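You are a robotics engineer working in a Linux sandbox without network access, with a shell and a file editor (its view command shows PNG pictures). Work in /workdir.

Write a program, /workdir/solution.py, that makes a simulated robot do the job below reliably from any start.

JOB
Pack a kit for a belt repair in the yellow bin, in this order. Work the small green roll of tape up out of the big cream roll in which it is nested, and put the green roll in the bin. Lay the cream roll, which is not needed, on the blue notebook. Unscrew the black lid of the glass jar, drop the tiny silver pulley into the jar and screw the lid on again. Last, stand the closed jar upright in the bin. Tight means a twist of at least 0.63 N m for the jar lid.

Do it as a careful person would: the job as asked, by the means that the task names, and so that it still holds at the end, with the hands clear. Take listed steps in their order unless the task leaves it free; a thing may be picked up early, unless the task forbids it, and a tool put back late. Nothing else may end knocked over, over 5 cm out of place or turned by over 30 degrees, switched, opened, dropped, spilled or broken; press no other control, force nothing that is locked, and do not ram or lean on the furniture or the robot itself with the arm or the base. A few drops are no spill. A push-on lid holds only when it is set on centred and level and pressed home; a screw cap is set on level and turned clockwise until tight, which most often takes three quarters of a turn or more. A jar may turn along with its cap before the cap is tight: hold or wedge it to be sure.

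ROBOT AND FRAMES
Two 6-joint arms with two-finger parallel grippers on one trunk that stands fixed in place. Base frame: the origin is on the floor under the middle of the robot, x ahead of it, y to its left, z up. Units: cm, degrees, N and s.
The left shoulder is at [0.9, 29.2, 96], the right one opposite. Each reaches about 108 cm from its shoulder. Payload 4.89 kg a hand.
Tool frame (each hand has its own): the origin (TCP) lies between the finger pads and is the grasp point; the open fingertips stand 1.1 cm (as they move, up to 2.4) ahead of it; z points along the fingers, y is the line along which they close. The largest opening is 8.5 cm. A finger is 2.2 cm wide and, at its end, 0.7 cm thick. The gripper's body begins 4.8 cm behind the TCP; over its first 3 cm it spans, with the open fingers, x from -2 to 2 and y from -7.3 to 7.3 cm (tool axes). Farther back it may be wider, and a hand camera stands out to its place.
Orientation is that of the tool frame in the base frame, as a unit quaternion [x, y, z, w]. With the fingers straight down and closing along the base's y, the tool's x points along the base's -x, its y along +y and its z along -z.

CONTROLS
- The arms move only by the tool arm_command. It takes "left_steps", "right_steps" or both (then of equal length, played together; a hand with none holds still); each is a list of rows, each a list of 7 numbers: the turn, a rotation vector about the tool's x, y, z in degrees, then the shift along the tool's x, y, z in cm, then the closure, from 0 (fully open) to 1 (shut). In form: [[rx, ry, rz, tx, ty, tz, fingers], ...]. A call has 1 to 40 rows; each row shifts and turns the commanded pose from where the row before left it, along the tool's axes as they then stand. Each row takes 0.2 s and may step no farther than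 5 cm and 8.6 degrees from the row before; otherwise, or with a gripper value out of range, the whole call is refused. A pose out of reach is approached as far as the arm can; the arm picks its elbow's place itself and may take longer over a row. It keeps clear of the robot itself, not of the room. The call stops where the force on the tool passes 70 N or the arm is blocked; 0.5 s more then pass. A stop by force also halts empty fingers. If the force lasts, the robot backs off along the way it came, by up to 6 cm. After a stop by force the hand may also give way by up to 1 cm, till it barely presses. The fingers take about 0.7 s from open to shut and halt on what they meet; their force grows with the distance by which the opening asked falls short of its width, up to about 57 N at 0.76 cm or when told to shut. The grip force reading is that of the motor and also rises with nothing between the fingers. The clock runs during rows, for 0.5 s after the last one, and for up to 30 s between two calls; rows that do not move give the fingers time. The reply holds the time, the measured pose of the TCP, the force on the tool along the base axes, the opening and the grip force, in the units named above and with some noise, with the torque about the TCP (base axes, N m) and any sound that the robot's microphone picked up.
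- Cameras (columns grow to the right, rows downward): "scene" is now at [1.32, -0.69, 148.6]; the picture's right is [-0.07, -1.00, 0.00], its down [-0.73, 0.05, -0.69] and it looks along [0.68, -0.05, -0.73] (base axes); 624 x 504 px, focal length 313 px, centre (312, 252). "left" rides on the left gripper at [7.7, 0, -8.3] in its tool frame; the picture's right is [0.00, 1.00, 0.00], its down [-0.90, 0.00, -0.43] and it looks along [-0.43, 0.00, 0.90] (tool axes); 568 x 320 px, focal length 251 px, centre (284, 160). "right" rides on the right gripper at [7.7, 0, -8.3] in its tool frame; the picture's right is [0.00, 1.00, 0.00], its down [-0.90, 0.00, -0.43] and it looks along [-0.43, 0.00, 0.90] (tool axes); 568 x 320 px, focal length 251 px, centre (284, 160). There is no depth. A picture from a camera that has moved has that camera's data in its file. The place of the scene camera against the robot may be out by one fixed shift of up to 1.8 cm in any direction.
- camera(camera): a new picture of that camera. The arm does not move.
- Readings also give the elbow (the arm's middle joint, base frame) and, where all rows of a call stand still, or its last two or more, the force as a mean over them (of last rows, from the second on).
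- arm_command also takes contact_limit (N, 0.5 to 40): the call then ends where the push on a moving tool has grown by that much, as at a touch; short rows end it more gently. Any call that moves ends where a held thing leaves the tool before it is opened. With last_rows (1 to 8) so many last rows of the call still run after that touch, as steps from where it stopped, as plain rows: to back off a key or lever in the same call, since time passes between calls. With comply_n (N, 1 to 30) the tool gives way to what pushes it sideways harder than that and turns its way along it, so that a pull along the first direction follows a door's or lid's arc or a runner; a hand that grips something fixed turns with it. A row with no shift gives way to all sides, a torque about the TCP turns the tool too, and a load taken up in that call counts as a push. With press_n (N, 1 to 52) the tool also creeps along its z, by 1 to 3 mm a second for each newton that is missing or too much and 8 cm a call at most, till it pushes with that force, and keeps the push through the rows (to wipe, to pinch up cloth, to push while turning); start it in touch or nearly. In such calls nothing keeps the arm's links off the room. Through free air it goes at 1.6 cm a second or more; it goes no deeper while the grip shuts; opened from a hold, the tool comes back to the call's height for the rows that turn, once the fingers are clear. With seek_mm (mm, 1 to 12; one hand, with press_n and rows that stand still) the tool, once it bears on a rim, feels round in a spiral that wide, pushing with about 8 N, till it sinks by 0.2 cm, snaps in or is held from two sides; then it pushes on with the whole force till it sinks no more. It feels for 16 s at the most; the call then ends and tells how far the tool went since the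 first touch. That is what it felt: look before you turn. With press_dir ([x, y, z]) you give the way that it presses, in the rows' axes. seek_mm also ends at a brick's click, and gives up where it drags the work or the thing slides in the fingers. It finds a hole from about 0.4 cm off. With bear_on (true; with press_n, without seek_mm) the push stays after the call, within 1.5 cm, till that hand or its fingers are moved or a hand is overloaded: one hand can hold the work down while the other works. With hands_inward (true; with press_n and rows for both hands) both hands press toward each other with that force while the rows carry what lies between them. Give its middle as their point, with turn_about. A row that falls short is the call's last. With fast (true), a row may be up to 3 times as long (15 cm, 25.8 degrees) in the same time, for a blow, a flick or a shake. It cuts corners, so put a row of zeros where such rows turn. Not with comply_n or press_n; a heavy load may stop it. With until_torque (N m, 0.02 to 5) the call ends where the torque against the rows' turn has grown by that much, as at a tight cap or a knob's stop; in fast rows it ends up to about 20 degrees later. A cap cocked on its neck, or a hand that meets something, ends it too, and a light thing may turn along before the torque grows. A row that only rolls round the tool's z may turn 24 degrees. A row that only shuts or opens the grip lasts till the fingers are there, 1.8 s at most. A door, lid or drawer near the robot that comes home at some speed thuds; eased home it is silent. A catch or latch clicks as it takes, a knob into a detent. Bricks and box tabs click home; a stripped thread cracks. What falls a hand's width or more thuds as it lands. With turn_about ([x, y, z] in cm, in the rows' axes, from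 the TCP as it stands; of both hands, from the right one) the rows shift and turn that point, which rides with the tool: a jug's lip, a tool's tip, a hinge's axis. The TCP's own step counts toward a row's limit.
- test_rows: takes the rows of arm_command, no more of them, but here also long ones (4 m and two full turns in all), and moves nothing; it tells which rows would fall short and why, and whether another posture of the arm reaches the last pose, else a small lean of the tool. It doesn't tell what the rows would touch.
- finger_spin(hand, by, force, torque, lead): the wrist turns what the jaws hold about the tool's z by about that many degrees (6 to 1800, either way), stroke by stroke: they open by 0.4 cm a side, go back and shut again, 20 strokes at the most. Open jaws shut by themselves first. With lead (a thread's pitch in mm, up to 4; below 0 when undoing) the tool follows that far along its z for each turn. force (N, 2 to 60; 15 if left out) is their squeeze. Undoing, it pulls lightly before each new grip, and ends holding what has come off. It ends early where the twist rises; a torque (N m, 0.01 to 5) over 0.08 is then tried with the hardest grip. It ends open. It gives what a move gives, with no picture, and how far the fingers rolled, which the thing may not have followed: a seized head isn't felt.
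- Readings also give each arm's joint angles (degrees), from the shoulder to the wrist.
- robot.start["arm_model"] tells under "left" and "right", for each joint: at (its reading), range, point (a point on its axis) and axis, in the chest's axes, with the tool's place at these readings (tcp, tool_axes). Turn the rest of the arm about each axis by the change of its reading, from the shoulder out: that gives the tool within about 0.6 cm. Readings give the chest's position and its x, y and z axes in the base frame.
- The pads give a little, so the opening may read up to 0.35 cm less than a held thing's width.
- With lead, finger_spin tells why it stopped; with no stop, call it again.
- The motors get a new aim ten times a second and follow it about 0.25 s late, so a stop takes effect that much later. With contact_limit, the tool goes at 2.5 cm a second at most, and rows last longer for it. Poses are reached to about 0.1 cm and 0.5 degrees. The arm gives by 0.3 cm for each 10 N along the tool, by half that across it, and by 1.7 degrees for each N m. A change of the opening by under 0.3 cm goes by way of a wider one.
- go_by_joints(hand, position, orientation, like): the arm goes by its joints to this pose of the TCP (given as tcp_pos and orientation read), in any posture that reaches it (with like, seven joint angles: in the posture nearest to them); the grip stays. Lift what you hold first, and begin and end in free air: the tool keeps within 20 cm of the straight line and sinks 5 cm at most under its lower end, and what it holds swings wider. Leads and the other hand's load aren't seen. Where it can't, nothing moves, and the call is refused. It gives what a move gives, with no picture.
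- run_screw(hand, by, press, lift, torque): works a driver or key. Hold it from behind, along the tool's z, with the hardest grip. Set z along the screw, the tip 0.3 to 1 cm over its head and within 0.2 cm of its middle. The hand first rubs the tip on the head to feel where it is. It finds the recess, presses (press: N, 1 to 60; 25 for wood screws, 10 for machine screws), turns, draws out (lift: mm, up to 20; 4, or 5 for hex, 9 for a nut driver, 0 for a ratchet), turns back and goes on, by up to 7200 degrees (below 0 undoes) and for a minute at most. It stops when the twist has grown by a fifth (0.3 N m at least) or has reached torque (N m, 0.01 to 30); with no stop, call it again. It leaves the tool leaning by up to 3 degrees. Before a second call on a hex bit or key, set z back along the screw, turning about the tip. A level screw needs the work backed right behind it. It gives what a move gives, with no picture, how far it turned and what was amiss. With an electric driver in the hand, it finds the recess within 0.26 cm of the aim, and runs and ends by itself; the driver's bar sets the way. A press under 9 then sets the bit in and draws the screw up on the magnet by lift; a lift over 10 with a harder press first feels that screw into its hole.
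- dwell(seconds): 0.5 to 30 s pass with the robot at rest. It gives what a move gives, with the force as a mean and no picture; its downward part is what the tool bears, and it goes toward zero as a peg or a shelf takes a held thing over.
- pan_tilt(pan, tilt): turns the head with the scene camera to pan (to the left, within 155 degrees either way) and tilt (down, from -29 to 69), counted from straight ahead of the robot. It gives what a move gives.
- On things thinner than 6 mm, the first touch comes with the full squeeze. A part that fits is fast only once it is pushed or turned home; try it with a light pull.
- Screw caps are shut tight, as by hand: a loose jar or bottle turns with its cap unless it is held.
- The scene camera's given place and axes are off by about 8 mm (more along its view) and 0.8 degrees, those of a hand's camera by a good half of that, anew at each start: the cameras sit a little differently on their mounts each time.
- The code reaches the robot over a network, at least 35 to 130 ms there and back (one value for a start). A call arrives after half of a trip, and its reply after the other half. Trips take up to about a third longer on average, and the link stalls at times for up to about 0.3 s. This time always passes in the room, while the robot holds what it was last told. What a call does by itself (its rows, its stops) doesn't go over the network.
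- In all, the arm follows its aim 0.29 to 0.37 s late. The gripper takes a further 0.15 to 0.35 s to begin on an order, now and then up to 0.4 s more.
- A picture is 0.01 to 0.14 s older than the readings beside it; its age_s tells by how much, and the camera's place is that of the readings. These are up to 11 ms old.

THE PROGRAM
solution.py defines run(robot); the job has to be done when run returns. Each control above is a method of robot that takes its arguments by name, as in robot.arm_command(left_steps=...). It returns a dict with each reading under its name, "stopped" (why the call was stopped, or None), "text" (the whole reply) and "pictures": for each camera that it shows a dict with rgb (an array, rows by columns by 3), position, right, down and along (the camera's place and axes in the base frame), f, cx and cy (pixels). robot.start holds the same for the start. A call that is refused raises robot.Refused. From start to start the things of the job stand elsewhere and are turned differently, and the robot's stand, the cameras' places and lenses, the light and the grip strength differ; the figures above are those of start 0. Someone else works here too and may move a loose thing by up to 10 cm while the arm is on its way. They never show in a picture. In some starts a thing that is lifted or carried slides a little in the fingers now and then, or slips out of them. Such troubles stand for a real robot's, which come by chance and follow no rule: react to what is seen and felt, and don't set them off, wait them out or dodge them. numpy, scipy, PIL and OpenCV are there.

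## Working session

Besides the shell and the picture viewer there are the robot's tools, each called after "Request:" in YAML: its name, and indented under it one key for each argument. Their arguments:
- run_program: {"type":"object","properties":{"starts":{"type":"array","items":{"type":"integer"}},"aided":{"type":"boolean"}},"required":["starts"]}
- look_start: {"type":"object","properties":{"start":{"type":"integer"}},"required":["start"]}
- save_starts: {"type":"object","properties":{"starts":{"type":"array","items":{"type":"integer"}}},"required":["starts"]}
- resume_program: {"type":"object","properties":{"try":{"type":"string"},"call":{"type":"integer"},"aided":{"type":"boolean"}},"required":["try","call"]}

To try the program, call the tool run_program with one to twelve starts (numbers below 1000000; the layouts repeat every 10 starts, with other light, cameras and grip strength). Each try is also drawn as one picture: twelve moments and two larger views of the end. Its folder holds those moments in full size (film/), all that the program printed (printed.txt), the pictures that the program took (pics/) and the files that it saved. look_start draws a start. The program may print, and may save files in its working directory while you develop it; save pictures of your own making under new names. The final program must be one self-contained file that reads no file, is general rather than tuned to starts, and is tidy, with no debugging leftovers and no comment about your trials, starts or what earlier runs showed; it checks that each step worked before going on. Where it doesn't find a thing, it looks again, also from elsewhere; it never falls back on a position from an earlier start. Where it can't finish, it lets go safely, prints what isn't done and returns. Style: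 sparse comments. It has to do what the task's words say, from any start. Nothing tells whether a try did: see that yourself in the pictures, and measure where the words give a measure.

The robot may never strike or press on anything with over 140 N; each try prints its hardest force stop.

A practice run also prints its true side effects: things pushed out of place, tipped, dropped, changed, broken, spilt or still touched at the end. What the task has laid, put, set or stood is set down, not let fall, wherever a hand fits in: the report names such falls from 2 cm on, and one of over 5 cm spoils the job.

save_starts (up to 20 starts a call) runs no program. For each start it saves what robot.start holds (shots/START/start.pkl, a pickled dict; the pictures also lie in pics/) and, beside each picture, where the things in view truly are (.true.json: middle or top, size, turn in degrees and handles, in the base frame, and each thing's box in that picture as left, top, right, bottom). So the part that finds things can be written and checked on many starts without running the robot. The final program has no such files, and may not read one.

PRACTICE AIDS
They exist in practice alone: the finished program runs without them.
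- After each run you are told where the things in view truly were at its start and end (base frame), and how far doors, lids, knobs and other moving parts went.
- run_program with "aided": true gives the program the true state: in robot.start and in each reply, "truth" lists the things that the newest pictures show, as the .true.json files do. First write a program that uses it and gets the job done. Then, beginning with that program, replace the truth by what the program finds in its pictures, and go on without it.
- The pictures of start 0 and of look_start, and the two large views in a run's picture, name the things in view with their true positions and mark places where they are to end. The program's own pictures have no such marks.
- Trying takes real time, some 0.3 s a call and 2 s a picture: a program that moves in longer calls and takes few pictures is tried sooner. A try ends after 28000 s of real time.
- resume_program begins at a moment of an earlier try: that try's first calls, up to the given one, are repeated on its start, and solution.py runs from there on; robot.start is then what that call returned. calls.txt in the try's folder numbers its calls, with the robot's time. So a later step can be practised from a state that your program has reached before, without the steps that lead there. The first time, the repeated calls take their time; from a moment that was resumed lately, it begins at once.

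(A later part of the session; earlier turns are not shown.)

```bash
cd /workdir && grep -n "open_jar" runs/013_start31/log.txt | head -1; sed -n '/lay_cream>deliver>watch/,$p' runs/013_start31/log.txt | sed 's/>travel>move//; s/>move / /' | cut -c1-330
```

```text
139:100 234s open_jar>hold_jar>locate>look_down>travel>park>move r [ 30.96 -34.13 136.19] F [-0.6, 0.3, 0.7] T [0.01, 0.0, 0.01] w 8.51 g 0.1   
90 210s lay_cream>deliver>watch>park l [ 31.36  34.44 136.18] F [-0.3, 0.0, 0.0] T [-0.02, 0.01, 0.0] w 8.52 g 0.0   
91 lay_cream>deliver>watch>_l>look PIC right
92 lay_cream>deliver>watch>_l>look PIC left
      find notebook  [70.63  4.52 96.  ] err [ 0.73 -0.38] 
93 212s lay_cream>deliver>carry r [ 68.12   0.74 101.12] F [0.4, -0.8, -0.4] T [-0.04, 0.03, 0.01] w 1.94 g 52.9   
94 216s lay_cream>deliver>set_down>touch_down r [68.01  0.64 99.76] F [0.6, 0.0, -1.0] T [0.0, -0.04, 0.02] w 1.94 g 53.2 stopped in row 17 (right hand): the force on the tool changed by as much as was asked; the commanded pose now lies on the row's line, as far along as the tool got {'stopped in row 17 (right hand)': "the force
95 217s lay_cream>deliver>set_down>withdraw>let_go>fingers r [68.01  0.64 99.77] F [0.1, 0.1, -0.2] T [-0.01, 0.0, 0.01] w 4.01 g 0.0   
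96 220s lay_cream>deliver>set_down>withdraw>rise r [ 67.95   0.57 112.92] F [0.6, -0.6, 0.2] T [-0.01, 0.01, 0.01] w 4.01 g 0.0   
97 222s lay_cream>deliver>set_down>withdraw>fingers r [ 67.96   0.57 112.92] F [-0.3, -0.2, -0.3] T [0.01, -0.05, -0.01] w 8.47 g 0.2   
98 226s lay_cream>look_down r [ 68.58   0.96 121.46] F [-0.3, -0.3, -0.8] T [-0.01, 0.04, 0.01] w 8.51 g 0.0   
99 lay_cream>look_down>_l>look PIC right
      find cream  [70.55  4.55 97.2 ] err [-0.05  0.05] 
100 234s open_jar>hold_jar>locate>look_down>travel>park r [ 30.96 -34.13 136.19] F [-0.6, 0.3, 0.7] T [0.01, 0.0, 0.01] w 8.51 g 0.1   
101 235s open_jar>hold_jar>locate>look_down>travel>park r [ 31.26 -34.25 136.12] F [-0.5, 0.0, 0.4] T [0.03, 0.04, 0.0] w 8.51 g 0.0   
102 238s open_jar>hold_jar>locate>look_down l [ 31.4   18.65 136.12] F [-0.2, 0.8, -0.1] T [-0.03, -0.02, -0.04] w 8.52 g 0.2   
103 241s open_jar>hold_jar>locate>look_down l [ 51.14  12.43 122.43] F [-0.3, 0.3, 0.6] T [-0.02, 0.02, 0.03] w 8.52 g 0.1   
104 open_jar>hold_jar>locate>look_down>_l>look PIC left
      find bin  [ 61.08 -23.55  96.  ] err [ 0.28 -0.45] 
      find notebook  [70.54  4.57 96.  ] err [ 0.64 -0.33] 
      find cream  [70.4  4.7 97.2] err [-0.2  0.2] 
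      find jar  [46.13 15.4  96.  ] err [-0.07  0.1 ] 
105 245s open_jar>hold_jar>park l [ 30.49  17.78 136.11] F [0.3, 1.1, -0.3] T [0.02, 0.01, -0.01] w 8.52 g 0.0   
106 248s open_jar>hold_jar>park l [ 30.47  33.63 136.25] F [-0.4, -0.1, 1.2] T [0.02, -0.01, 0.0] w 8.52 g 0.1   
107 252s open_jar>hold_jar>swing r [ 39.65  11.61 128.  ] F [0.8, 0.1, 0.6] T [0.02, 0.02, 0.02] w 8.5 g 0.1   
108 255s open_jar>hold_jar r [ 39.64  11.74 114.05] F [0.0, 0.3, -0.6] T [-0.01, 0.02, 0.0] w 8.5 g 0.1   
109 257s open_jar>hold_jar>locate>look_down l [ 30.48  17.45 136.25] F [-0.8, -0.3, -0.4] T [0.01, 0.0, -0.01] w 8.52 g 0.2   
110 261s open_jar>hold_jar>locate>look_down l [ 51.11  12.42 122.16] F [0.2, 1.3, -1.0] T [0.0, 0.0, -0.02] w 8.52 g 0.0   
111 open_jar>hold_jar>locate>look_down>_l>look PIC left
      find bin  [ 60.98 -23.58  96.  ] err [ 0.18 -0.48] 
      find notebook  [70.54  4.57 96.  ] err [ 0.64 -0.33] 
      find cream  [70.4  4.7 97.2] err [-0.2  0.2] 
      find jar  [46.11 15.38 96.  ] err [-0.09  0.08] 
112 263s open_jar>hold_jar>look_down l [ 47.51  12.95 117.01] F [0.3, 0.7, 0.1] T [0.01, 0.02, 0.0] w 8.52 g 0.1   
113 open_jar>hold_jar>look_down>_l>look PIC left
      find jar near [46.08 15.28 96.  ] err [-0.12 -0.02] 
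114 270s open_jar>hold_jar>feel_to r [ 39.75  11.52 101.97] F [-0.3, 0.4, -0.1] T [-0.01, -0.01, 0.02] w 8.5 g 0.1   
115 272s open_jar>hold_jar>feel_to r [ 41.11  12.45 102.  ] F [0.1, 0.4, 1.0] T [-0.02, 0.03, 0.0] w 8.5 g 0.0   
116 273s open_jar>hold_jar>settle r [ 41.22  12.49 102.06] F [0.0, 0.4, 0.4] T [0.06, 0.04, 0.01] w 8.5 g 0.0   
117 278s open_jar>hold_jar r [ 45.94  15.24 102.01] F [0.4, -1.3, -0.3] T [-0.03, -0.01, -0.02] w 8.5 g 0.0   
118 280s open_jar>hold_jar>fingers r [ 45.91  15.23 102.03] F [0.1, 0.1, 3.6] T [-0.03, 0.01, -0.07] w 7.71 g 51.5   
119 282s open_jar>reach_for l [ 46.12  15.33 117.02] F [-0.1, -0.2, -0.3] T [0.04, 0.0, 0.0] w 8.52 g 0.0   
120 open_jar>reach_for>_l>look PIC left
      find jar near [46.13 15.41 96.  ] err [-0.07  0.01] 
121 287s open_jar>reach_for>feel_to l [ 46.15  15.39 108.92] F [-0.2, -0.5, -0.8] T [0.01, 0.01, 0.01] w 8.52 g 0.1   
122 290s open_jar>reach_for l [ 46.21  15.44 106.36] F [0.2, 0.2, -0.3] T [0.0, 0.0, 0.02] w 8.52 g 0.0   
123 315s open_jar l [ 46.15  15.42 107.23] F [-0.2, -0.7, 0.3] T [-0.03, 0.02, 0.01] w 6.79 g 52.3 it has come off its thread and is still held {'fingers rolled': -320.0, 'strokes': 3} clock: 314.9
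left_tcp_pos: [46.15, 15.42, 107.23]
left_orientation: [0.906, -0.423, 0.002, -0.001]
left_ft_force: [-0.2, -0.7, 0.3]
left_wrist_torque: [-0.03, 0.02, 0.01]
left_opening: 6.79
left_finger_force: 52.3
left_joint angles: [17.4, -3.3, 0.0, 103.6, 100.6, 90.1, 147.3]
left_elbow: [3.71, 42.29, 138.42]
right_tcp_pos: [45.87, 15.26, 102.04]
right_orientation: [0.706, 0.191, 0.658, -0.178]
right_ft_force: [0.3, -0.4, -0.5]
right_wrist_torque: [0.0, 0.01, 0.03]
right_opening: 7.71
right_finger_force: 51.1
right_joint angles: [51.2, 21.1, 0.0, 102.9, 29.7, -110.8, 1.6]
right_elbow: [15.27,
124 316s open_jar>fingers l [ 46.15  15.42 107.23] F [-0.1, -1.1, -0.7] T [-0.02, -0.02, -0.02] w 6.79 g 52.1   
125 318s open_jar>rise l [ 46.15  15.39 109.23] F [-0.3, -0.5, -0.3] T [0.01, 0.01, 0.01] w 6.79 g 52.6   
126 320s open_jar>put_aside>carry>rise l [ 46.17  15.45 110.17] F [0.3, 0.0, 0.7] T [0.01, 0.03, -0.02] w 6.79 g 52.2   
127 326s open_jar>put_aside>carry l [ 60.75  14.47 110.13] F [0.5, 0.9, -0.6] T [0.02, 0.0, 0.01] w 6.73 g 48.5   
128 332s open_jar>put_aside>set_down>touch_down l [60.62 14.47 98.87] F [0.9, 0.3, 0.9] T [-0.02, 0.02, 0.02] w 6.73 g 48.4   
129 335s open_jar>put_aside>set_down>touch_down l [60.58 14.52 97.78] F [-0.4, -0.9, 1.0] T [0.01, -0.01, -0.02] w 6.73 g 48.3 stopped in row 14 (left hand): the force on the tool changed by as much as was asked; the commanded pose now lies on the row's line, as far along as the tool got {'stopped in row 14 (left hand)': "the fo
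130 336s open_jar>put_aside>set_down>withdraw>let_go>fingers l [60.58 14.53 97.78] F [0.5, -0.4, -0.3] T [0.0, 0.02, -0.01] w 8.49 g 0.0   
131 339s open_jar>put_aside>set_down>withdraw>rise l [ 60.58  14.54 112.98] F [-0.1, -0.4, 0.1] T [-0.01, 0.04, 0.02] w 8.49 g 0.0   
132 342s drop_pulley>locate>look_down>travel>rise l [ 60.55  14.54 117.04] F [0.1, 0.5, -0.6] T [-0.07, -0.03, 0.01] w 8.49 g 0.0   
133 346s drop_pulley>locate>look_down l [ 66.34  15.68 122.26] F [0.7, 0.7, 0.6] T [0.01, 0.01, 0.0] w 8.49 g 0.0   
134 drop_pulley>locate>look_down>_l>look PIC left
      find bin  [ 60.87 -23.45  96.  ] err [ 0.07 -0.35] 
      find notebook  [70.28  4.83 96.  ] err [ 0.38 -0.07] 
      find cream  [70.55  4.55 97.2 ] err [-0.05  0.05] 
      find pulley  [69.2 20.5 96. ] err [0.  0.1] 
135 349s drop_pulley>take>reach_for l [ 69.35  20.58 117.13] F [0.8, -0.3, -0.3] T [0.0, -0.02, 0.04] w 8.49 g 0.0   
136 drop_pulley>take>reach_for>_l>look PIC left
      find pulley near [69.1 20.4 96. ] err [-0.1  0. ] 
137 351s drop_pulley>take>reach_for>fingers l [ 69.34  20.57 117.14] F [-0.3, 0.1, -0.7] T [0.01, 0.04, 0.0] w 3.5 g 0.1   
138 359s drop_pulley>take>reach_for>feel_to l [ 69.14  20.33 101.04] F [0.3, 0.4, -0.1] T [0.01, -0.02, -0.02] w 3.5 g 0.0   
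139 360s drop_pulley>take>reach_for>settle l [ 69.05  20.47 101.1 ] F [-0.3, -0.6, -0.3] T [0.01, 0.0, -0.03] w 3.5 g 0.2   
140 362s drop_pulley>take>reach_for>settle l [ 69.12  20.34 101.08] F [0.7, -0.4, 0.4] T [0.02, -0.02, 0.0] w 3.5 g 0.1   
141 366s drop_pulley>take>reach_for l [69.15 20.44 98.52] F [1.0, 0.5, 0.4] T [0.03, -0.01, 0.0] w 3.5 g 0.0   
142 367s drop_pulley>take>fingers l [69.15 20.44 98.51] F [0.5, -0.4, -1.3] T [0.0, 0.0, -0.03] w 1.58 g 52.7   
143 370s drop_pulley>carry>rise l [ 69.21  20.51 106.6 ] F [0.1, -0.4, -0.3] T [0.0, 0.03, 0.02] w 1.58 g 52.2   
144 372s drop_pulley>carry l [ 55.87  17.57 106.72] F [0.4, 0.2, -0.6] T [0.02, 0.01, 0.01] w 1.58 g 53.1   
145 374s drop_pulley>carry>rise l [ 55.88  17.56 109.91] F [-0.7, -0.4, -0.9] T [-0.03, -0.02, -0.03] w 1.58 g 53.1   
146 377s drop_pulley>carry l [ 46.22  15.39 109.86] F [-0.6, 0.0, 0.0] T [0.05, 0.02, 0.01] w 1.58 g 52.5   
147 drop_pulley>_l>look PIC left
148 380s drop_pulley>feel_to l [ 46.05  15.4  105.47] F [0.0, 0.5, -0.1] T [-0.01, 0.06, -0.01] w 1.58 g 52.9   
149 381s drop_pulley>withdraw>let_go>fingers l [ 46.05  15.4  105.47] F [-0.1, -0.7, 1.0] T [-0.01, 0.01, 0.01] w 2.25 g 0.0   
150 384s drop_pulley>withdraw>rise l [ 46.09  15.47 112.92] F [-0.2, -0.5, 0.0] T [0.0, 0.0, 0.01] w 2.25 g 0.1   
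151 385s drop_pulley>withdraw>fingers l [ 46.09  15.47 112.92] F [-0.2, -0.1, -0.2] T [0.03, 0.0, 0.02] w 8.53 g 0.1   
152 387s drop_pulley>look_down>travel>rise l [ 46.12  15.4  116.98] F [0.7, 0.5, 0.3] T [-0.01, 0.04, 0.01] w 8.53 g 0.0   
153 389s drop_pulley>look_down l [ 51.29  12.68 117.03] F [-0.6, -0.3, 0.2] T [-0.01, 0.02, -0.04] w 8.53 g 0.1   
154 drop_pulley>look_down>_l>look PIC left
155 394s close_jar>locate>look_down l [ 57.64   9.33 122.24] F [0.4, -1.1, -0.2] T [-0.02, 0.02, 0.02] w 8.53 g 0.1   
156 close_jar>locate>look_down>_l>look PIC left
      find bin  None  [60.8, -23.1, 102.2]
      find notebook  [70.49  4.59 96.  ] err [ 0.59 -0.31] 
      find cream  [70.55  4.55 97.2 ] err [-0.05  0.05] 
      find lid  [60.57 14.59 96.  ] err [-0.03  0.09] 
157 398s close_jar>take>reach_for l [ 60.59  14.53 117.02] F [-0.7, -0.5, -1.1] T [-0.01, -0.04, 0.01] w 8.53 g 0.1   
158 close_jar>take>reach_for>_l>look PIC left
      find lid near [60.57 14.61 96.  ] err [-0.03  0.11] 
159 406s close_jar>take>reach_for>feel_to l [ 60.47  14.69 100.39] F [0.1, 0.1, -0.3] T [-0.01, 0.03, 0.03] w 8.53 g 0.0   
160 408s close_jar>take>reach_for>settle l [ 60.53  14.62 100.49] F [-0.3, 0.6, 0.1] T [0.0, -0.01, 0.03] w 8.53 g 0.1   
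161 411s close_jar>take>reach_for l [60.55 14.62 97.9 ] F [0.4, 0.8, 0.3] T [-0.05, -0.03, 0.0] w 8.53 g 0.1   
162 413s close_jar>take>fingers l [60.55 14.62 97.92] F [-0.1, 0.0, 0.9] T [0.03, -0.05, 0.0] w 6.72 g 51.7   
163 416s close_jar>carry>rise l [ 60.5   14.53 109.12] F [-0.5, 1.0, -0.1] T [0.01, 0.0, -0.03] w 6.72 g 51.7   
164 419s close_jar>carry l [ 46.11  15.48 109.19] F [-0.4, 1.0, 0.0] T [-0.01, 0.0, 0.01] w 6.72 g 51.9   
165 close_jar>_l>look PIC left
166 421s close_jar>touch_down l [ 46.1   15.39 108.23] F [0.9, 0.4, -0.4] T [-0.01, 0.02, 0.02] w 6.72 g 52.0   
167 423s close_jar>touch_down l [ 46.17  15.37 107.68] F [0.6, 0.6, 1.2] T [0.0, 0.01, 0.01] w 6.72 g 52.2 stopped in row 10 (left hand): the force on the tool changed by as much as was asked; the commanded pose now lies on the row's line, as far along as the tool got {'stopped in row 10 (left hand)': "the force on the tool chan
168 477s close_jar l [ 46.27  15.34 107.4 ] F [0.0, -0.9, -0.4] T [0.04, -0.01, -0.02] w 8.19 g 0.0 the twist at the wrist rose to the torque asked for {'fingers rolled': 583.0, 'strokes': 6} clock: 477.2
left_tcp_pos: [46.27, 15.34, 107.4]
left_orientation: [0.19, 0.982, 0.006, 0.003]
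left_ft_force: [0.0, -0.9, -0.4]
left_mean force: [0.1, 0.16, -0.18]
left_wrist_torque: [0.04, -0.01, -0.02]
left_opening: 8.19
left_finger_force: 0.0
left_joint angles: [17.8, -2.9, 0.0, 103.0, 100.3, 90.7, -4.1]
left_elbow: [3.7, 41.94, 138.56]
right_tcp_pos: [45.87, 15.27, 102.04]
right_orientation: [0.706, 0.192, 0.658, -0.179]
right_ft_force: [-0.4, 0.4, 0.1]
right_mean force: [-0.17, 0.25, -0.04]
right_wrist_torque: [0.01, -0.01, 0.01]
right_opening: 7.71
right_finger_force: 51.1
right_joint an
169 479s close_jar>fingers l [ 46.28  15.35 107.45] F [0.2, 0.2, 0.6] T [0.03, 0.02, 0.0] w 6.73 g 50.4   
170 481s close_jar l [ 46.28  15.33 107.45] F [-0.5, -0.5, 0.2] T [0.01, 0.02, 0.09] w 6.73 g 50.5 stopped in row 4 (left hand): the torque grew by the amount asked; the commanded pose is now the measured one {'stopped in row 4 (left hand)': 'the torque grew by the amount asked; the commanded pose is now the measured one'} 
171 482s close_jar>withdraw>let_go>fingers l [ 46.28  15.34 107.45] F [0.3, 0.0, 0.1] T [-0.01, -0.02, 0.01] w 8.55 g 0.1   
172 484s close_jar>withdraw>rise l [ 46.26  15.42 113.  ] F [-0.6, -0.5, 0.3] T [0.03, 0.0, 0.0] w 8.55 g 0.1   
173 close_jar>_l>look PIC right
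174 488s pack_jar>release_jar>park l [ 30.42  17.55 136.12] F [0.3, -0.3, 0.1] T [0.0, -0.02, -0.03] w 8.55 g 0.0   
175 490s pack_jar>release_jar>park l [ 30.33  33.53 136.18] F [0.2, -0.2, -0.8] T [0.04, -0.04, 0.02] w 8.55 g 0.0   
176 492s pack_jar>release_jar>fingers r [ 45.87  15.24 102.04] F [-0.2, 0.0, 0.0] T [0.01, 0.03, 0.01] w 8.51 g 0.1   
177 494s pack_jar>release_jar r [ 39.32  11.61 101.98] F [-1.1, -1.1, -0.5] T [0.01, 0.01, 0.0] w 8.51 g 0.0   
178 497s pack_jar>release_jar>rise r [ 39.41  11.62 128.03] F [1.1, 0.2, 0.2] T [-0.01, 0.03, 0.02] w 8.51 g 0.1   
179 502s pack_jar>release_jar>swing r [ 31.25 -34.39 136.17] F [-0.2, -0.3, 0.2] T [0.0, 0.02, 0.0] w 8.51 g 0.0   
180 504s pack_jar>locate>look_down r [ 31.25 -34.36 136.18] F [-0.7, -1.2, -0.8] T [-0.01, 0.0, -0.01] w 8.51 g 0.0   
181 509s pack_jar>locate>look_down r [ 46.13   9.58 122.11] F [0.8, -0.1, -0.9] T [0.03, 0.0, -0.06] w 8.51 g 0.1   
182 pack_jar>locate>look_down>_l>look PIC right
      find bin  None  [60.8, -23.1, 102.2]
      find notebook  [70.7   4.65 96.  ] err [ 0.8  -0.25] 
      find cream  [70.1   4.85 97.2 ] err [-0.5   0.35] 
      find jar  [46.2  15.43 96.  ] err [0.   0.03] 
183 515s pack_jar>take>reach_for r [ 46.14  15.46 113.57] F [0.0, 0.4, 0.1] T [0.04, 0.03, 0.0] w 8.51 g 0.1   
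184 pack_jar>take>reach_for>_l>look PIC right
      find jar near [46.25 15.5  96.  ] err [0.05 0.1 ] 
185 518s pack_jar>take>reach_for>feel_to r [ 46.32  15.42 108.81] F [-0.2, 0.1, 0.7] T [-0.02, -0.02, 0.04] w 8.51 g 0.1   
186 520s pack_jar>take>reach_for>settle r [ 46.24  15.53 108.86] F [0.2, 0.3, 0.0] T [-0.01, -0.01, 0.02] w 8.51 g 0.0   
187 523s pack_jar>take>reach_for r [ 46.32  15.55 106.43] F [-0.4, 0.0, -0.4] T [0.02, -0.02, -0.02] w 8.51 g 0.1   
188 525s pack_jar>take>fingers r [ 46.33  15.54 106.45] F [0.2, 0.2, 1.0] T [0.0, 0.06, 0.0] w 6.76 g 52.7   
189 527s pack_jar>put_in_bin>deliver>carry>rise r [ 46.32  15.44 107.97] F [-0.6, 0.6, -1.8] T [0.01, -0.01, 0.03] w 6.76 g 52.7   
190 531s pack_jar>put_in_bin>deliver>carry r [ 54.03  -5.71 108.1 ] F [0.3, -0.1, -2.3] T [-0.01, -0.01, -0.01] w 6.76 g 52.4   
191 534s pack_jar>put_in_bin>deliver>carry>rise r [ 54.01  -5.76 120.07] F [-1.4, -0.4, -1.6] T [0.01, -0.01, -0.03] w 6.76 g 52.5   
192 537s pack_jar>put_in_bin>deliver>carry r [ 61.39 -25.11 120.06] F [-0.3, -0.3, -1.8] T [0.03, -0.03, 0.0] w 6.76 g 52.2   
193 538s pack_jar>put_in_bin>deliver>watch>park l [ 30.05  33.41 136.2 ] F [-0.1, 0.4, 0.0] T [-0.01, 0.0, 0.03] w 8.55 g 0.2   
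194 pack_jar>put_in_bin>deliver>watch>_l>look PIC right
195 pack_jar>put_in_bin>deliver>watch>_l>look PIC left
      find bin  [ 60.8 -23.1  96. ] err [-0. -0.] 
196 541s pack_jar>put_in_bin>deliver>carry r [ 61.06 -25.03 120.01] F [-0.1, 0.1, -1.4] T [-0.02, -0.03, -0.03] w 6.76 g 52.3   
197 547s pack_jar>put_in_bin>deliver>set_down>touch_down r [ 61.16 -25.12 107.74] F [-0.2, 0.5, -1.8] T [0.0, -0.03, 0.0] w 6.76 g 52.5   
198 550s pack_jar>put_in_bin>deliver>set_down>touch_down r [ 61.17 -25.12 106.88] F [-0.1, -1.2, -2.0] T [-0.03, -0.04, -0.01] w 6.76 g 52.3 stopped in row 11 (right hand): the force on the tool changed by as much as was asked; the commanded pose now lies on the row's line, as far along as the tool got {'stopped in row 11 (right
199 551s pack_jar>put_in_bin>deliver>set_down>withdraw>let_go>fingers r [ 61.17 -25.12 106.88] F [0.1, 0.0, -0.2] T [-0.01, 0.03, 0.01] w 8.54 g 0.1   
200 553s pack_jar>put_in_bin>deliver>set_down>withdraw>rise r [ 61.29 -25.15 113.02] F [0.1, -0.1, 0.4] T [-0.01, 0.02, 0.02] w 8.54 g 0.1   
201 557s pack_jar>check_in_bin>look_down r [ 63.62 -28.15 122.3 ] F [-0.1, -0.2, 0.5] T [-0.02, 0.04, 0.03] w 8.54 g 0.2   
202 pack_jar>check_in_bin>look_down>_l>look PIC right
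      find bin  [ 60.91 -23.18  96.  ] err [ 0.11 -0.08] 
      find jar  [ 60.99 -25.15  96.4 ] err [-0.01  0.05] 
203 562s park r [ 31.27 -34.23 136.34] F [-0.2, -0.1, 0.4] T [-0.02, -0.04, 0.03] w 8.54 g 0.1   
204 564s park r [ 31.23 -34.35 136.03] F [0.3, 0.4, -0.3] T [-0.01, -0.01, 0.0] w 8.54 g 0.0   
```

View /workdir/runs/013_start31/film.png

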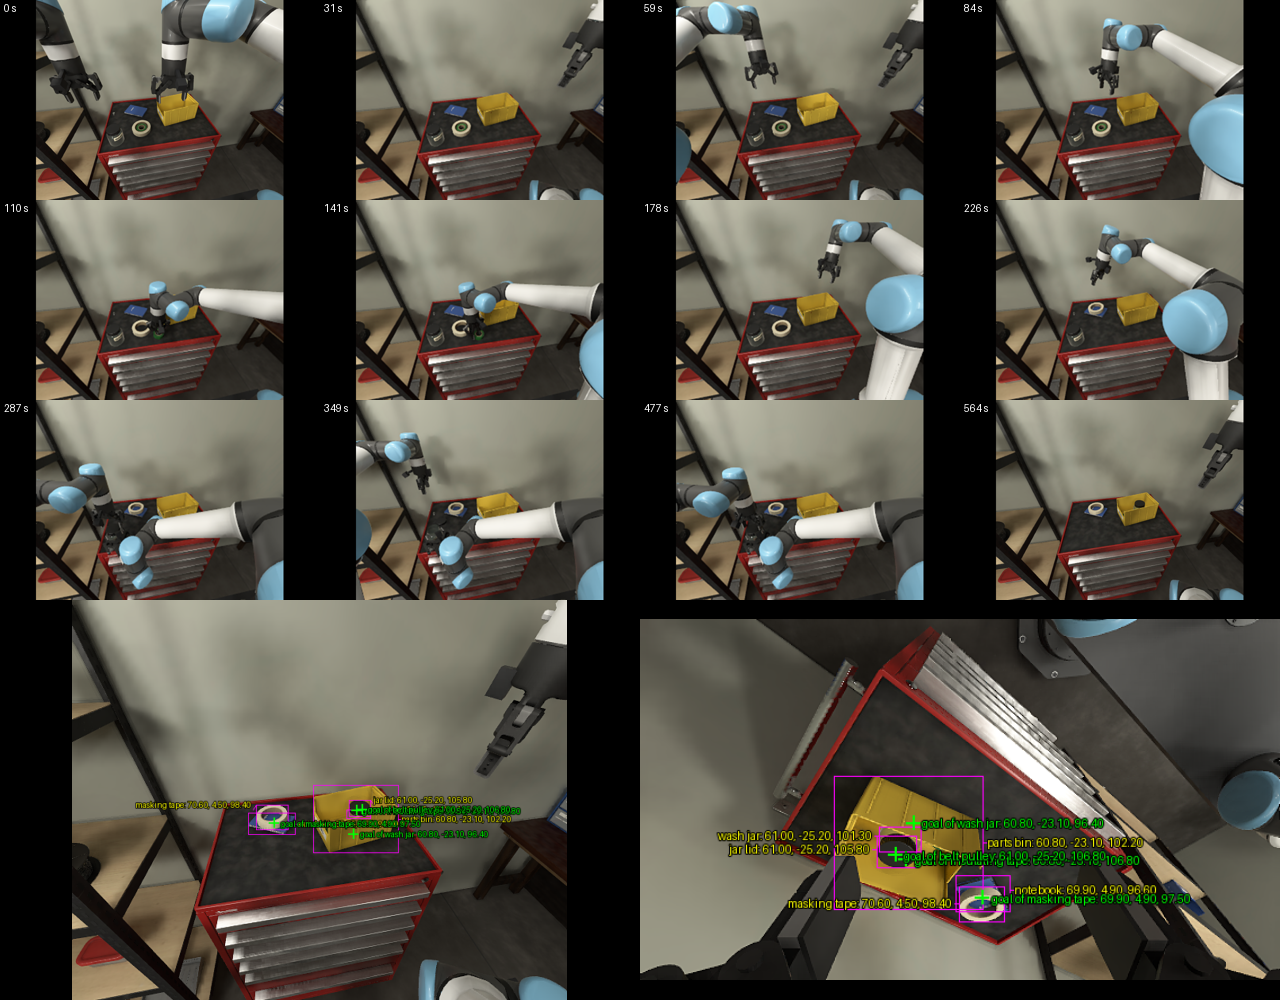

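```bash
cd /workdir/dev && python3 sh.py 013_start31 '^(120|147|154|158|165|173|184|194|202) ' 9 1 3; sed -n '/lay_cream>deliver>watch/,$p' ../runs/013_start32/log.txt | sed 's/>travel>move//; s/>move / /' | cut -c1-170 | grep -v '^left_\|^right_' | head -150
```

```text
70 163s lay_cream>deliver>watch>park l [ 31.63  34.8  136.17] F [0.1, 0.5, 0.0] T [0.0, 0.01, -0.01] w 8.52 g 0.0   
71 lay_cream>deliver>watch>_l>look PIC right
72 lay_cream>deliver>watch>_l>look PIC left
      find notebook  [72.14  9.11 96.  ] err [0.44 0.31] 
73 165s lay_cream>deliver>carry r [ 69.6    5.15 101.07] F [0.1, -0.5, -1.6] T [0.0, 0.0, -0.01] w 1.7 g 44.0   
74 169s lay_cream>deliver>set_down>touch_down r [69.63  5.22 99.84] F [-0.3, 0.4, 1.0] T [-0.05, -0.09, 0.0] w 1.7 g 43.7 stopped in row 17 (right hand): the force on the
75 171s lay_cream>deliver>set_down>withdraw>let_go>fingers r [69.63  5.21 99.84] F [0.3, -0.1, -0.1] T [0.02, -0.02, 0.02] w 4.01 g 0.0   
76 174s lay_cream>deliver>set_down>withdraw>rise r [ 69.66   5.15 112.94] F [0.9, 0.1, 0.5] T [-0.03, 0.01, 0.02] w 4.01 g 0.0   
77 175s lay_cream>deliver>set_down>withdraw>fingers r [ 69.66   5.15 112.94] F [0.3, 0.3, -1.1] T [-0.02, -0.01, 0.01] w 8.52 g 0.1   
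78 180s lay_cream>look_down r [ 70.09   5.69 121.48] F [0.4, 0.7, 0.7] T [0.0, 0.02, 0.0] w 8.52 g 0.0   
79 lay_cream>look_down>_l>look PIC right
      find cream  [72.05  9.2  97.2 ] err [0.05 0.1 ] 
TROUBLE the cream roll does not lie on the notebook
80 181s recover>withdraw>let_go>fingers r [ 70.1    5.7  121.46] F [0.2, 0.7, -0.2] T [0.02, 0.0, 0.0] w 8.52 g 0.0   
81 183s recover>withdraw>rise r [ 70.09   5.69 124.48] F [0.6, 0.2, 0.6] T [0.0, -0.02, -0.01] w 8.52 g 0.1   
82 185s lay_cream>locate>look_down r [ 69.99   5.65 121.45] F [-0.4, 0.0, 0.8] T [0.03, -0.01, 0.02] w 8.52 g 0.2   
83 lay_cream>locate>look_down>_l>look PIC right
      find bin  None  [57.0, -23.8, 102.2]
      find notebook  None  [71.7, 8.8, 96.6]
      find jar  [65.78 28.14 96.  ] err [-0.12  0.14] 
      find cream  [72.05  9.2  97.2 ] err [0.05 0.1 ] 
84 194s lay_cream>take>reach_for>travel>park r [ 30.69 -27.19 136.28] F [-0.1, 0.5, -0.3] T [0.02, 0.0, -0.02] w 8.52 g 0.0   
85 196s lay_cream>take>reach_for>travel>park r [ 30.74 -33.91 136.15] F [0.0, -0.2, -0.2] T [-0.01, 0.02, -0.03] w 8.52 g 0.0   
86 198s lay_cream>take>reach_for l [ 31.68  28.98 136.17] F [0.0, 0.0, -0.5] T [-0.03, 0.01, -0.01] w 8.52 g 0.0   
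87 202s lay_cream>take>reach_for l [ 72.73  13.85 112.93] F [-0.4, -0.2, 0.4] T [-0.01, 0.0, 0.05] w 8.52 g 0.0   
88 lay_cream>take>reach_for>_l>look PIC left
      find cream near [71.95  9.1  97.2 ] err [-0.05 -0.  ] 
89 204s lay_cream>take>reach_for>fingers l [ 72.73  13.85 112.92] F [-0.6, 0.9, -0.3] T [0.02, -0.03, 0.0] w 4.03 g 0.1   
90 209s lay_cream>take>reach_for>feel_to l [ 72.78  13.68 102.4 ] F [0.4, 0.0, 0.4] T [0.02, 0.02, 0.0] w 4.03 g 0.0   
91 213s lay_cream>take>reach_for l [72.78 13.63 99.9 ] F [-0.5, -0.3, 0.2] T [0.0, -0.02, 0.0] w 4.03 g 0.1   
92 214s lay_cream>take>fingers l [72.78 13.63 99.9 ] F [-0.4, 1.7, -0.5] T [0.06, 0.01, 0.0] w 1.86 g 43.9   
93 216s lay_cream>deliver>carry>rise l [ 72.74  13.63 101.08] F [0.1, -0.3, -1.3] T [0.03, -0.01, 0.04] w 1.86 g 43.8   
94 218s lay_cream>deliver>carry l [ 72.95  13.76 101.09] F [-0.8, 0.2, -0.8] T [0.03, 0.0, 0.02] w 1.86 g 43.6   
95 220s lay_cream>deliver>watch>park r [ 30.91 -34.   136.16] F [0.0, 0.0, 0.5] T [-0.01, -0.01, -0.01] w 8.52 g 0.0   
96 lay_cream>deliver>watch>_l>look PIC left
97 lay_cream>deliver>watch>_l>look PIC right
      find notebook  [71.9   9.02 96.  ] err [0.2  0.22] 
98 222s lay_cream>deliver>carry l [ 72.95  13.54 101.13] F [-0.4, 0.0, -1.5] T [0.04, -0.01, 0.01] w 1.86 g 43.9   
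99 225s lay_cream>deliver>set_down>touch_down l [72.91 13.47 99.88] F [-0.1, 0.1, 0.8] T [0.03, 0.05, 0.01] w 1.86 g 43.8 stopped in row 15 (left hand): the force on the 
100 227s lay_cream>deliver>set_down>withdraw>let_go>fingers l [72.91 13.47 99.88] F [-0.1, -0.6, 0.6] T [0.01, 0.03, 0.02] w 4.07 g 0.0   
101 230s lay_cream>deliver>set_down>withdraw>rise l [ 72.82  13.58 113.  ] F [-1.0, -0.5, 0.1] T [-0.02, 0.01, -0.02] w 4.07 g 0.0   
102 231s lay_cream>deliver>set_down>withdraw>fingers l [ 72.82  13.58 113.01] F [0.0, 0.6, -0.3] T [-0.02, -0.03, 0.01] w 8.49 g 0.1   
103 236s lay_cream>look_down l [ 68.97  13.86 122.38] F [-0.3, -0.5, 0.3] T [-0.01, 0.01, -0.03] w 8.49 g 0.0   
104 lay_cream>look_down>_l>look PIC left
      find cream  [71.9  8.9 97.2] err [-0.1 -0.1] 
105 244s open_jar>hold_jar>locate>look_down l [ 65.92  22.2  122.24] F [0.1, -0.3, -0.5] T [-0.02, 0.03, 0.01] w 8.49 g 0.0   
106 open_jar>hold_jar>locate>look_down>_l>look PIC left
      find bin  None  [57.0, -23.8, 102.2]
      find notebook  [71.57  9.05 96.  ] err [-0.13  0.25] 
      find cream  [71.9   9.05 97.2 ] err [-0.1   0.05] 
      find jar  [65.92 27.95 96.  ] err [ 0.02 -0.05] 
107 249s open_jar>hold_jar>take>reach_for l [ 65.88  27.97 113.39] F [-0.5, 0.2, 0.0] T [0.02, -0.03, 0.02] w 8.49 g 0.1   
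108 open_jar>hold_jar>take>reach_for>_l>look PIC left
      find jar near [65.95 27.95 96.  ] err [ 0.05 -0.05] 
109 252s open_jar>hold_jar>take>reach_for>feel_to l [ 66.05  27.94 108.98] F [0.4, 0.3, 0.9] T [0.01, 0.0, 0.0] w 8.49 g 0.0   
110 254s open_jar>hold_jar>take>reach_for>settle l [ 65.94  27.93 108.88] F [-0.1, 0.2, 0.4] T [0.0, 0.01, 0.02] w 8.49 g 0.0   
111 257s open_jar>hold_jar>take>reach_for l [ 65.92  27.94 106.49] F [-0.3, 0.1, -0.2] T [0.0, -0.03, 0.0] w 8.49 g 0.0   
112 260s open_jar>hold_jar>take>fingers l [ 65.92  27.93 106.53] F [0.0, -0.3, 2.0] T [0.0, -0.01, -0.01] w 6.74 g 43.4   
113 262s open_jar>hold_jar>carry>rise l [ 65.94  28.02 107.47] F [-0.4, -1.5, -1.5] T [-0.02, -0.01, 0.01] w 6.74 g 43.4   
114 266s open_jar>hold_jar>carry l [ 44.96  -0.33 107.55] F [0.4, -0.4, -2.2] T [0.03, 0.02, 0.0] w 6.74 g 43.0   
115 270s open_jar>hold_jar>set_down>touch_down l [ 44.81  -0.21 106.54] F [0.7, -1.1, -2.6] T [-0.03, -0.01, -0.01] w 6.74 g 43.5 stopped in row 14 (left hand): the force
116 271s open_jar>hold_jar>set_down>withdraw>let_go>fingers l [ 44.81  -0.21 106.54] F [0.2, 0.8, -0.2] T [0.01, 0.01, 0.02] w 8.51 g 0.0   
117 273s open_jar>hold_jar>set_down>withdraw>rise l [ 44.82  -0.31 112.91] F [0.0, -0.2, -0.4] T [-0.01, 0.0, 0.02] w 8.51 g 0.1   
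118 277s open_jar>hold_jar>park l [ 30.86  28.18 136.35] F [0.2, 0.5, 0.5] T [0.04, 0.0, 0.0] w 8.51 g 0.1   
119 279s open_jar>hold_jar>park l [ 30.95  33.93 136.15] F [0.4, 0.2, 0.0] T [0.0, 0.01, -0.06] w 8.51 g 0.1   
120 284s open_jar>hold_jar>swing r [ 37.8   -2.76 128.02] F [-0.2, -0.7, 0.6] T [0.01, 0.03, -0.01] w 8.52 g 0.2   
121 286s open_jar>hold_jar r [ 37.82  -2.92 113.92] F [-0.1, -0.1, -0.7] T [-0.02, -0.02, -0.03] w 8.52 g 0.0   
122 288s open_jar>hold_jar>locate>look_down l [ 30.98  28.1  136.14] F [0.0, 0.4, 0.3] T [-0.01, 0.0, 0.0] w 8.51 g 0.0   
123 293s open_jar>hold_jar>locate>look_down l [ 49.83   2.72 122.27] F [0.2, -0.4, 0.6] T [0.0, -0.01, 0.01] w 8.51 g 0.1   
124 open_jar>hold_jar>locate>look_down>_l>look PIC left
      find bin  [ 56.95 -24.05  96.  ] err [-0.05 -0.25] 
      find notebook  [71.93  8.92 96.  ] err [0.23 0.12] 
      find cream  [71.9   9.05 97.2 ] err [-0.1   0.05] 
      find jar  [44.78 -0.19 96.  ] err [-0.02  0.01] 
125 296s open_jar>hold_jar>look_down l [ 46.77  -0.18 117.  ] F [0.8, 0.1, 0.7] T [0.0, -0.03, 0.0] w 8.51 g 0.1   
126 open_jar>hold_jar>look_down>_l>look PIC left
      find jar near [44.75 -0.21 96.  ] err [-0.05 -0.01] 
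127 302s open_jar>hold_jar>feel_to r [ 37.71  -2.76 102.05] F [0.5, 0.4, 0.6] T [0.01, -0.02, -0.03] w 8.52 g 0.1   
128 304s open_jar>hold_jar>feel_to r [ 39.5   -2.09 102.  ] F [0.9, 1.7, 0.6] T [-0.01, -0.02, 0.01] w 8.52 g 0.1   
129 309s open_jar>hold_jar r [ 44.7   -0.23 102.1 ] F [0.1, 0.2, -0.1] T [-0.01, -0.01, -0.02] w 8.52 g 0.0   
130 311s open_jar>hold_jar>fingers r [ 44.69  -0.23 102.1 ] F [0.5, -0.6, 0.5] T [0.02, -0.01, 0.04] w 7.74 g 43.8   
131 313s open_jar>reach_for l [ 44.79  -0.26 117.04] F [-0.7, 0.7, 0.1] T [0.01, 0.0, 0.02] w 8.51 g 0.0   
132 open_jar>reach_for>_l>look PIC left
      find jar near [44.73 -0.31 96.  ] err [-0.07 -0.11] 
133 318s open_jar>reach_for>feel_to l [ 44.64  -0.28 108.88] F [0.5, -0.3, 0.5] T [-0.01, 0.01, 0.01] w 8.51 g 0.2   
134 319s open_jar>reach_for>settle l [ 44.71  -0.27 108.88] F [-0.1, 0.6, 0.3] T [0.03, 0.02, 0.03] w 8.51 g 0.1   
135 323s open_jar>reach_for l [ 44.66  -0.36 106.44] F [0.4, -0.2, -0.3] T [-0.02, 0.0, 0.02] w 8.51 g 0.0   
136 348s open_jar l [ 44.86  -0.21 107.49] F [0.4, 0.1, 0.5] T [-0.01, 0.02, -0.01] w 6.77 g 43.8 it has come off its thread and is still held {'fingers rolled': -320.0, 
137 349s open_jar>fingers l [ 44.86  -0.21 107.48] F [0.6, 0.6, -1.1] T [-0.01, 0.0, 0.0] w 6.77 g 43.6   
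138 351s open_jar>rise l [ 44.89  -0.16 109.52] F [-0.3, 0.0, -0.6] T [0.03, -0.03, 0.01] w 6.77 g 43.8   
139 354s open_jar>put_aside>carry>rise l [ 44.87  -0.14 109.97] F [0.4, -0.4, 0.2] T [-0.03, -0.02, 0.04] w 6.77 g 43.3   
140 359s open_jar>put_aside>carry l [ 59.22   3.7  110.18] F [-0.4, 0.5, -0.5] T [-0.01, -0.03, -0.01] w 6.7 g 41.7   
141 364s open_jar>put_aside>set_down>touch_down l [59.17  3.75 98.92] F [0.0, 0.4, -0.3] T [-0.01, 0.02, -0.01] w 6.7 g 40.0   
142 368s open_jar>put_aside>set_down>touch_down l [59.23  3.75 97.93] F [-0.3, 0.5, 0.6] T [-0.02, -0.03, 0.02] w 6.7 g 39.7 stopped in row 14 (left hand): the force on t
143 369s open_jar>put_aside>set_down>withdraw>let_go>fingers l [59.23  3.75 97.94] F [0.1, 0.4, 0.0] T [-0.04, 0.0, -0.04] w 8.5 g 0.0   
144 372s open_jar>put_aside>set_down>withdraw>rise l [ 59.22   3.62 113.03] F [-0.9, -0.7, -0.2] T [0.0, 0.04, -0.02] w 8.5 g 0.1   
145 377s drop_pulley>release_jar>park l [ 30.93  28.2  136.34] F [-0.9, 0.8, -0.5] T [-0.02, -0.01, 0.0] w 8.5 g 0.0   
146 379s drop_pulley>release_jar>park l [ 30.76  33.84 136.17] F [-0.6, 0.0, 0.0] T [0.01, 0.01, 0.0] w 8.5 g 0.0   
147 380s drop_pulley>release_jar>fingers r [ 44.75  -0.23 102.11] F [-0.4, -0.1, -0.8] T [0.01, 0.01, -0.03] w 8.51 g 0.1   
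148 383s drop_pulley>release_jar r [ 37.75  -2.74 102.12] F [1.3, -0.3, 0.1] T [-0.01, 0.02, 0.01] w 8.51 g 0.1   
149 386s drop_pulley>release_jar>rise r [ 37.64  -2.88 127.99] F [-0.6, -0.2, -0.4] T [0.0, 0.0, 0.05] w 8.51 g 0.0   
150 391s drop_pulley>release_jar>swing r [ 30.8  -33.82 136.18] F [0.3, 0.2, -0.5] T [-0.01, -0.02, 0.0] w 8.51 g 0.1   
151 393s drop_pulley>locate>look_down r [ 30.73 -27.67 136.07] F [0.6, 0.7, 0.3] T [-0.02, 0.01, 0.03] w 8.51 g 0.1   
152 396s drop_pulley>locate>look_down r [ 46.78 -11.53 122.41] F [0.1, -0.4, 0.5] T [0.02, -0.01, 0.02] w 8.51 g 0.1   
153 drop_pulley>locate>look_down>_l>look PIC right
      find bin  [ 57.  -23.7  96. ] err [0.  0.1] 
      find notebook  [72.    9.05 96.  ] err [0.3  0.25] 
      find cream  None  [72.0, 9.0, 98.4]
      find pulley  [ 41.9 -14.6  96. ] err [-0.1  0.1] 
154 400s drop_pulley>take>reach_for r [ 41.75 -14.62 113.03] F [-0.3, -0.9, 0.7] T [0.01, 0.01, -0.02] w 8.51 g 0.2   
155 drop_pulley>take>reach_for>_l>look PIC right
      find pulley near [ 42.1 -14.6  96. ] err [0.1 0.1] 
156 402s drop_pulley>take>reach_for>fingers r [ 41.75 -14.62 113.03] F [0.5, 1.0, -0.2] T [0.02, 0.0, -0.02] w 3.48 g 0.0   
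157 408s drop_pulley>take>reach_for>feel_to r [ 41.86 -14.51 101.16] F [0.3, 0.1, -0.4] T [-0.01, 0.04, 0.01] w 3.48 g 0.1   
158 409s drop_pulley>take>reach_for>settle r [ 41.88 -14.66 101.27] F [1.2, 0.5, -0.1] T [0.01, 0.0, 0.0] w 3.48 g 0.1   
159 413s drop_pulley>take>reach_for r [ 41.89 -14.6   98.7 ] F [1.0, 0.3, 0.1] T [-0.01, 0.01, -0.01] w 3.48 g 0.1   
160 414s drop_pulley>take>fingers r [ 41.88 -14.6   98.7 ] F [0.9, -0.2, -0.3] T [0.0, 0.02, 0.0] w 1.59 g 44.2   
161 417s drop_pulley>carry>rise r [ 41.81 -14.55 110.14] F [0.0, -0.2, 0.0] T [-0.04, 0.02, -0.01] w 1.59 g 43.3   
162 420s drop_pulley>carry r [ 44.51  -0.57 110.11] F [-0.2, 0.0, -0.6] T [0.01, -0.01, 0.0] w 1.59 g 44.0   
163 drop_pulley>_l>look PIC right
164 423s drop_pulley>feel_to r [ 44.61  -0.35 105.64] F [0.0, 0.1, -0.8] T [-0.01, 0.05, 0.01] w 1.59 g 43.8   
165 425s drop_pulley>withdraw>let_go>fingers r [ 44.61  -0.35 105.64] F [-0.6, 0.1, 0.0] T [-0.07, 0.06, -0.01] w 2.31 g 0.1   
166 427s drop_pulley>withdraw>rise r [ 44.66  -0.29 112.93] F [-0.1, -0.2, 0.2] T [-0.03, 0.0, 0.0] w 2.31 g 0.1   
167 429s drop_pulley>withdraw>fingers r [ 44.61  -0.29 112.93] F [0.1, -1.1, -0.2] T [-0.01, 0.01, 0.0] w 8.52 g 0.1   
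168 432s drop_pulley>look_down r [ 50.45  -0.32 116.35] F [0.6, -0.3, -0.6] T [0.01, 0.0, 0.0] w 8.52 g 0.0   
169 drop_pulley>look_down>_l>look PIC right
170 436s close_jar>hold_jar>locate>look_down>travel>park r [ 30.84 -27.62 136.14] F [0.4, 0.0, -0.5] T [0.01, 0.0, -0.03] w 8.52 g 0.0   
171 438s close_jar>hold_jar>locate>look_down>travel>park r [ 30.8  -33.85 136.08] F [0.4, 0.2, 0.0] T [-0.01, -0.02, -0.01] w 8.52 g 0.0   
172 440s close_jar>hold_jar>locate>look_down l [ 30.83  28.27 136.16] F [-0.1, -0.2, -0.1] T [-0.01, 0.03, -0.03] w 8.5 g 0.0   
173 444s close_jar>hold_jar>locate>look_down l [ 49.6    2.51 122.44] F [-0.2, 0.0, 0.4] T [0.03, -0.02, 0.04] w 8.5 g 0.0   
174 close_jar>hold_jar>locate>look_down>_l>look PIC left
      find bin  [ 56.85 -24.05  96.  ] err [-0.15 -0.25] 
      find notebook  [71.93  8.92 96.  ] err [0.23 0.12] 
      find cream  [71.75  9.05 97.2 ] err [-0.25  0.05] 
      find jar  [66.73  7.26 96.  ] err [21.93  7.46] !!! 
175 448s close_jar>hold_jar>locate>look_down l [ 66.74  13.18 122.26] F [0.0, -0.3, 0.7] T [-0.04, -0.03, -0.02] w 8.5 g 0.1   
176 close_jar>hold_jar>locate>look_down>_l>look PIC left
      find jar  [70.82  8.56 97.2 ] err [26.02  8.76] !!! 
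TROUBLE no way to hold the jar
177 450s recover>withdraw>let_go>fingers l [ 66.74  13.17 122.25] F [0.1, -0.5, 0.7] T [-0.01, 0.0, 0.03] w 8.5 g 0.1   
178 452s recover>withdraw>rise l [ 66.77  13.17 125.21] F [-0.3, 0.6, 0.1] T [-0.03, -0.03, 0.03] w 8.5 g 0.0   
179 454s close_jar>hold_jar>locate>look_down l [ 67.83  13.57 122.31] F [-0.5, -0.8, -0.1] T [0.01, 0.01, 0.0] w 8.5 g 0.0   
180 close_jar>hold_jar>locate>look_down>_l>look PIC left
      find bin  [ 57.35 -23.8   96.  ] err [ 0.35 -0.  ] 
      find notebook  [71.62  8.73 96.  ] err [-0.08 -0.07] 
      find cream  [71.9  8.9 97.2] err [-0.1 -0.1] 
      find jar  [71.61  8.82 97.2 ] err [26.81  9.02] !!! 
TROUBLE no way to hold the jar
181 456s recover>withdraw>let_go>fingers l [ 67.83  13.57 122.31] F [-0.2, -0.3, 0.2] T [0.02, -0.02, 0.05] w 8.5 g 0.1   
182 458s recover>withdraw>rise l [ 67.91  13.64 125.38] F [-0.5, -0.1, -0.5] T [0.03, 0.04, -0.02] w 8.5 g 0.2   
```

View /workdir/v/m.png

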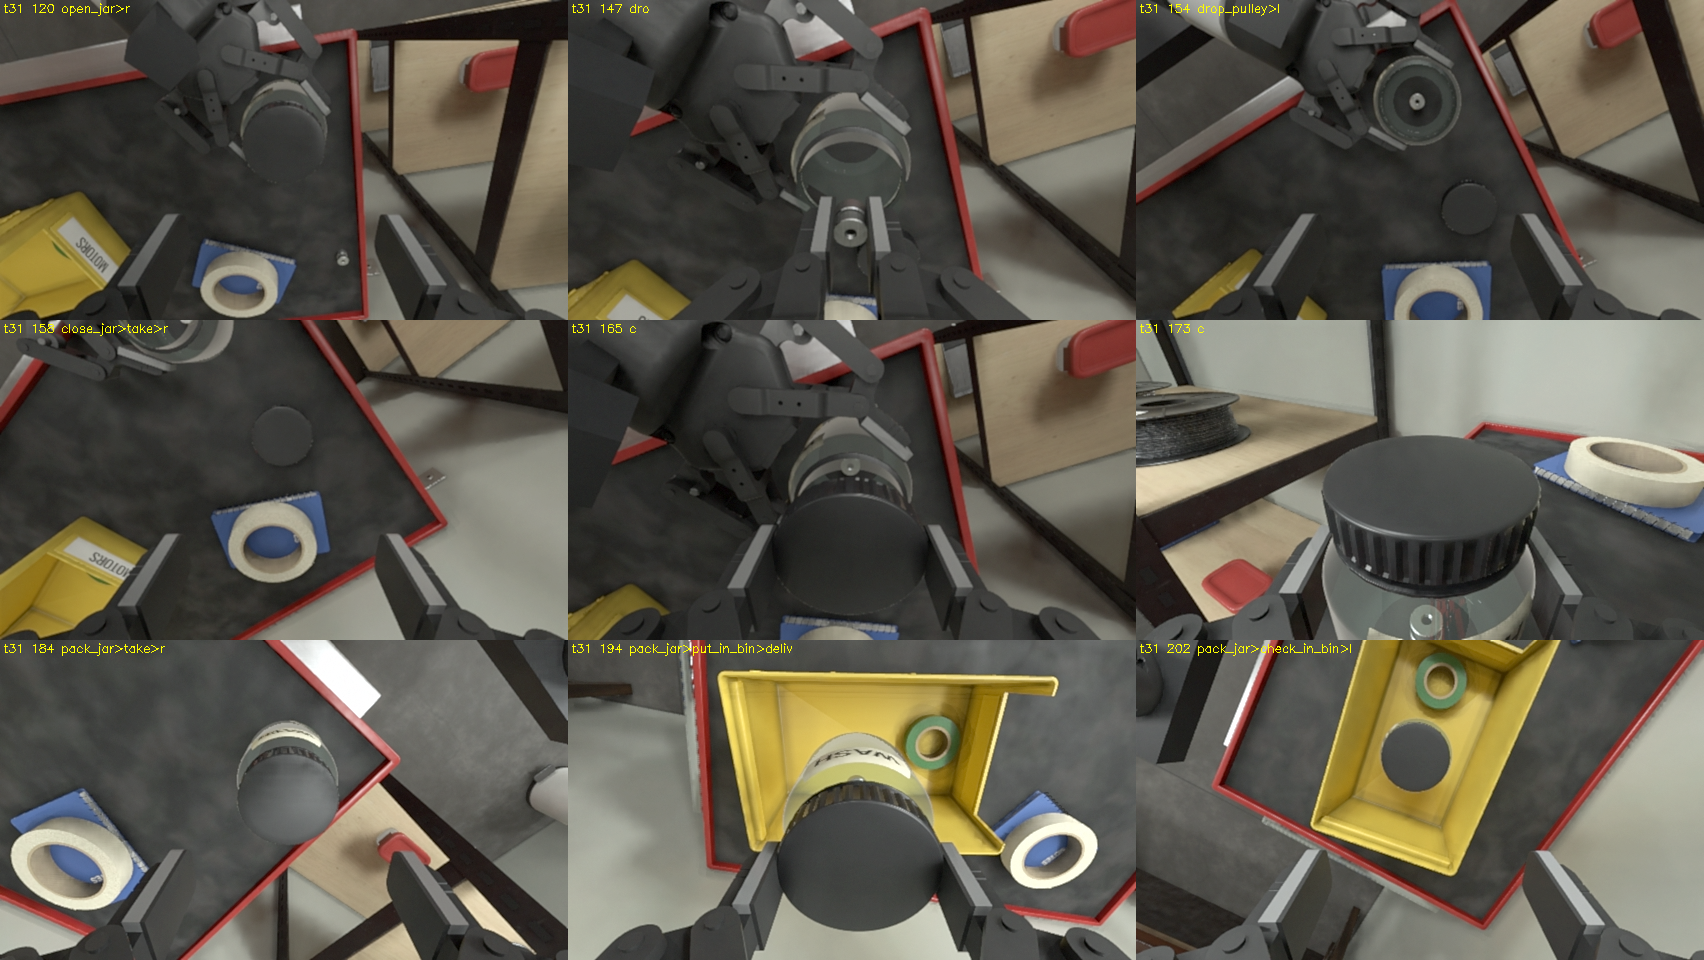

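```bash
cd /workdir/dev && python3 sh.py 013_start32 '^(79|83|153|163|169|174) ' 9 1 3
```

```text
(no output)
```

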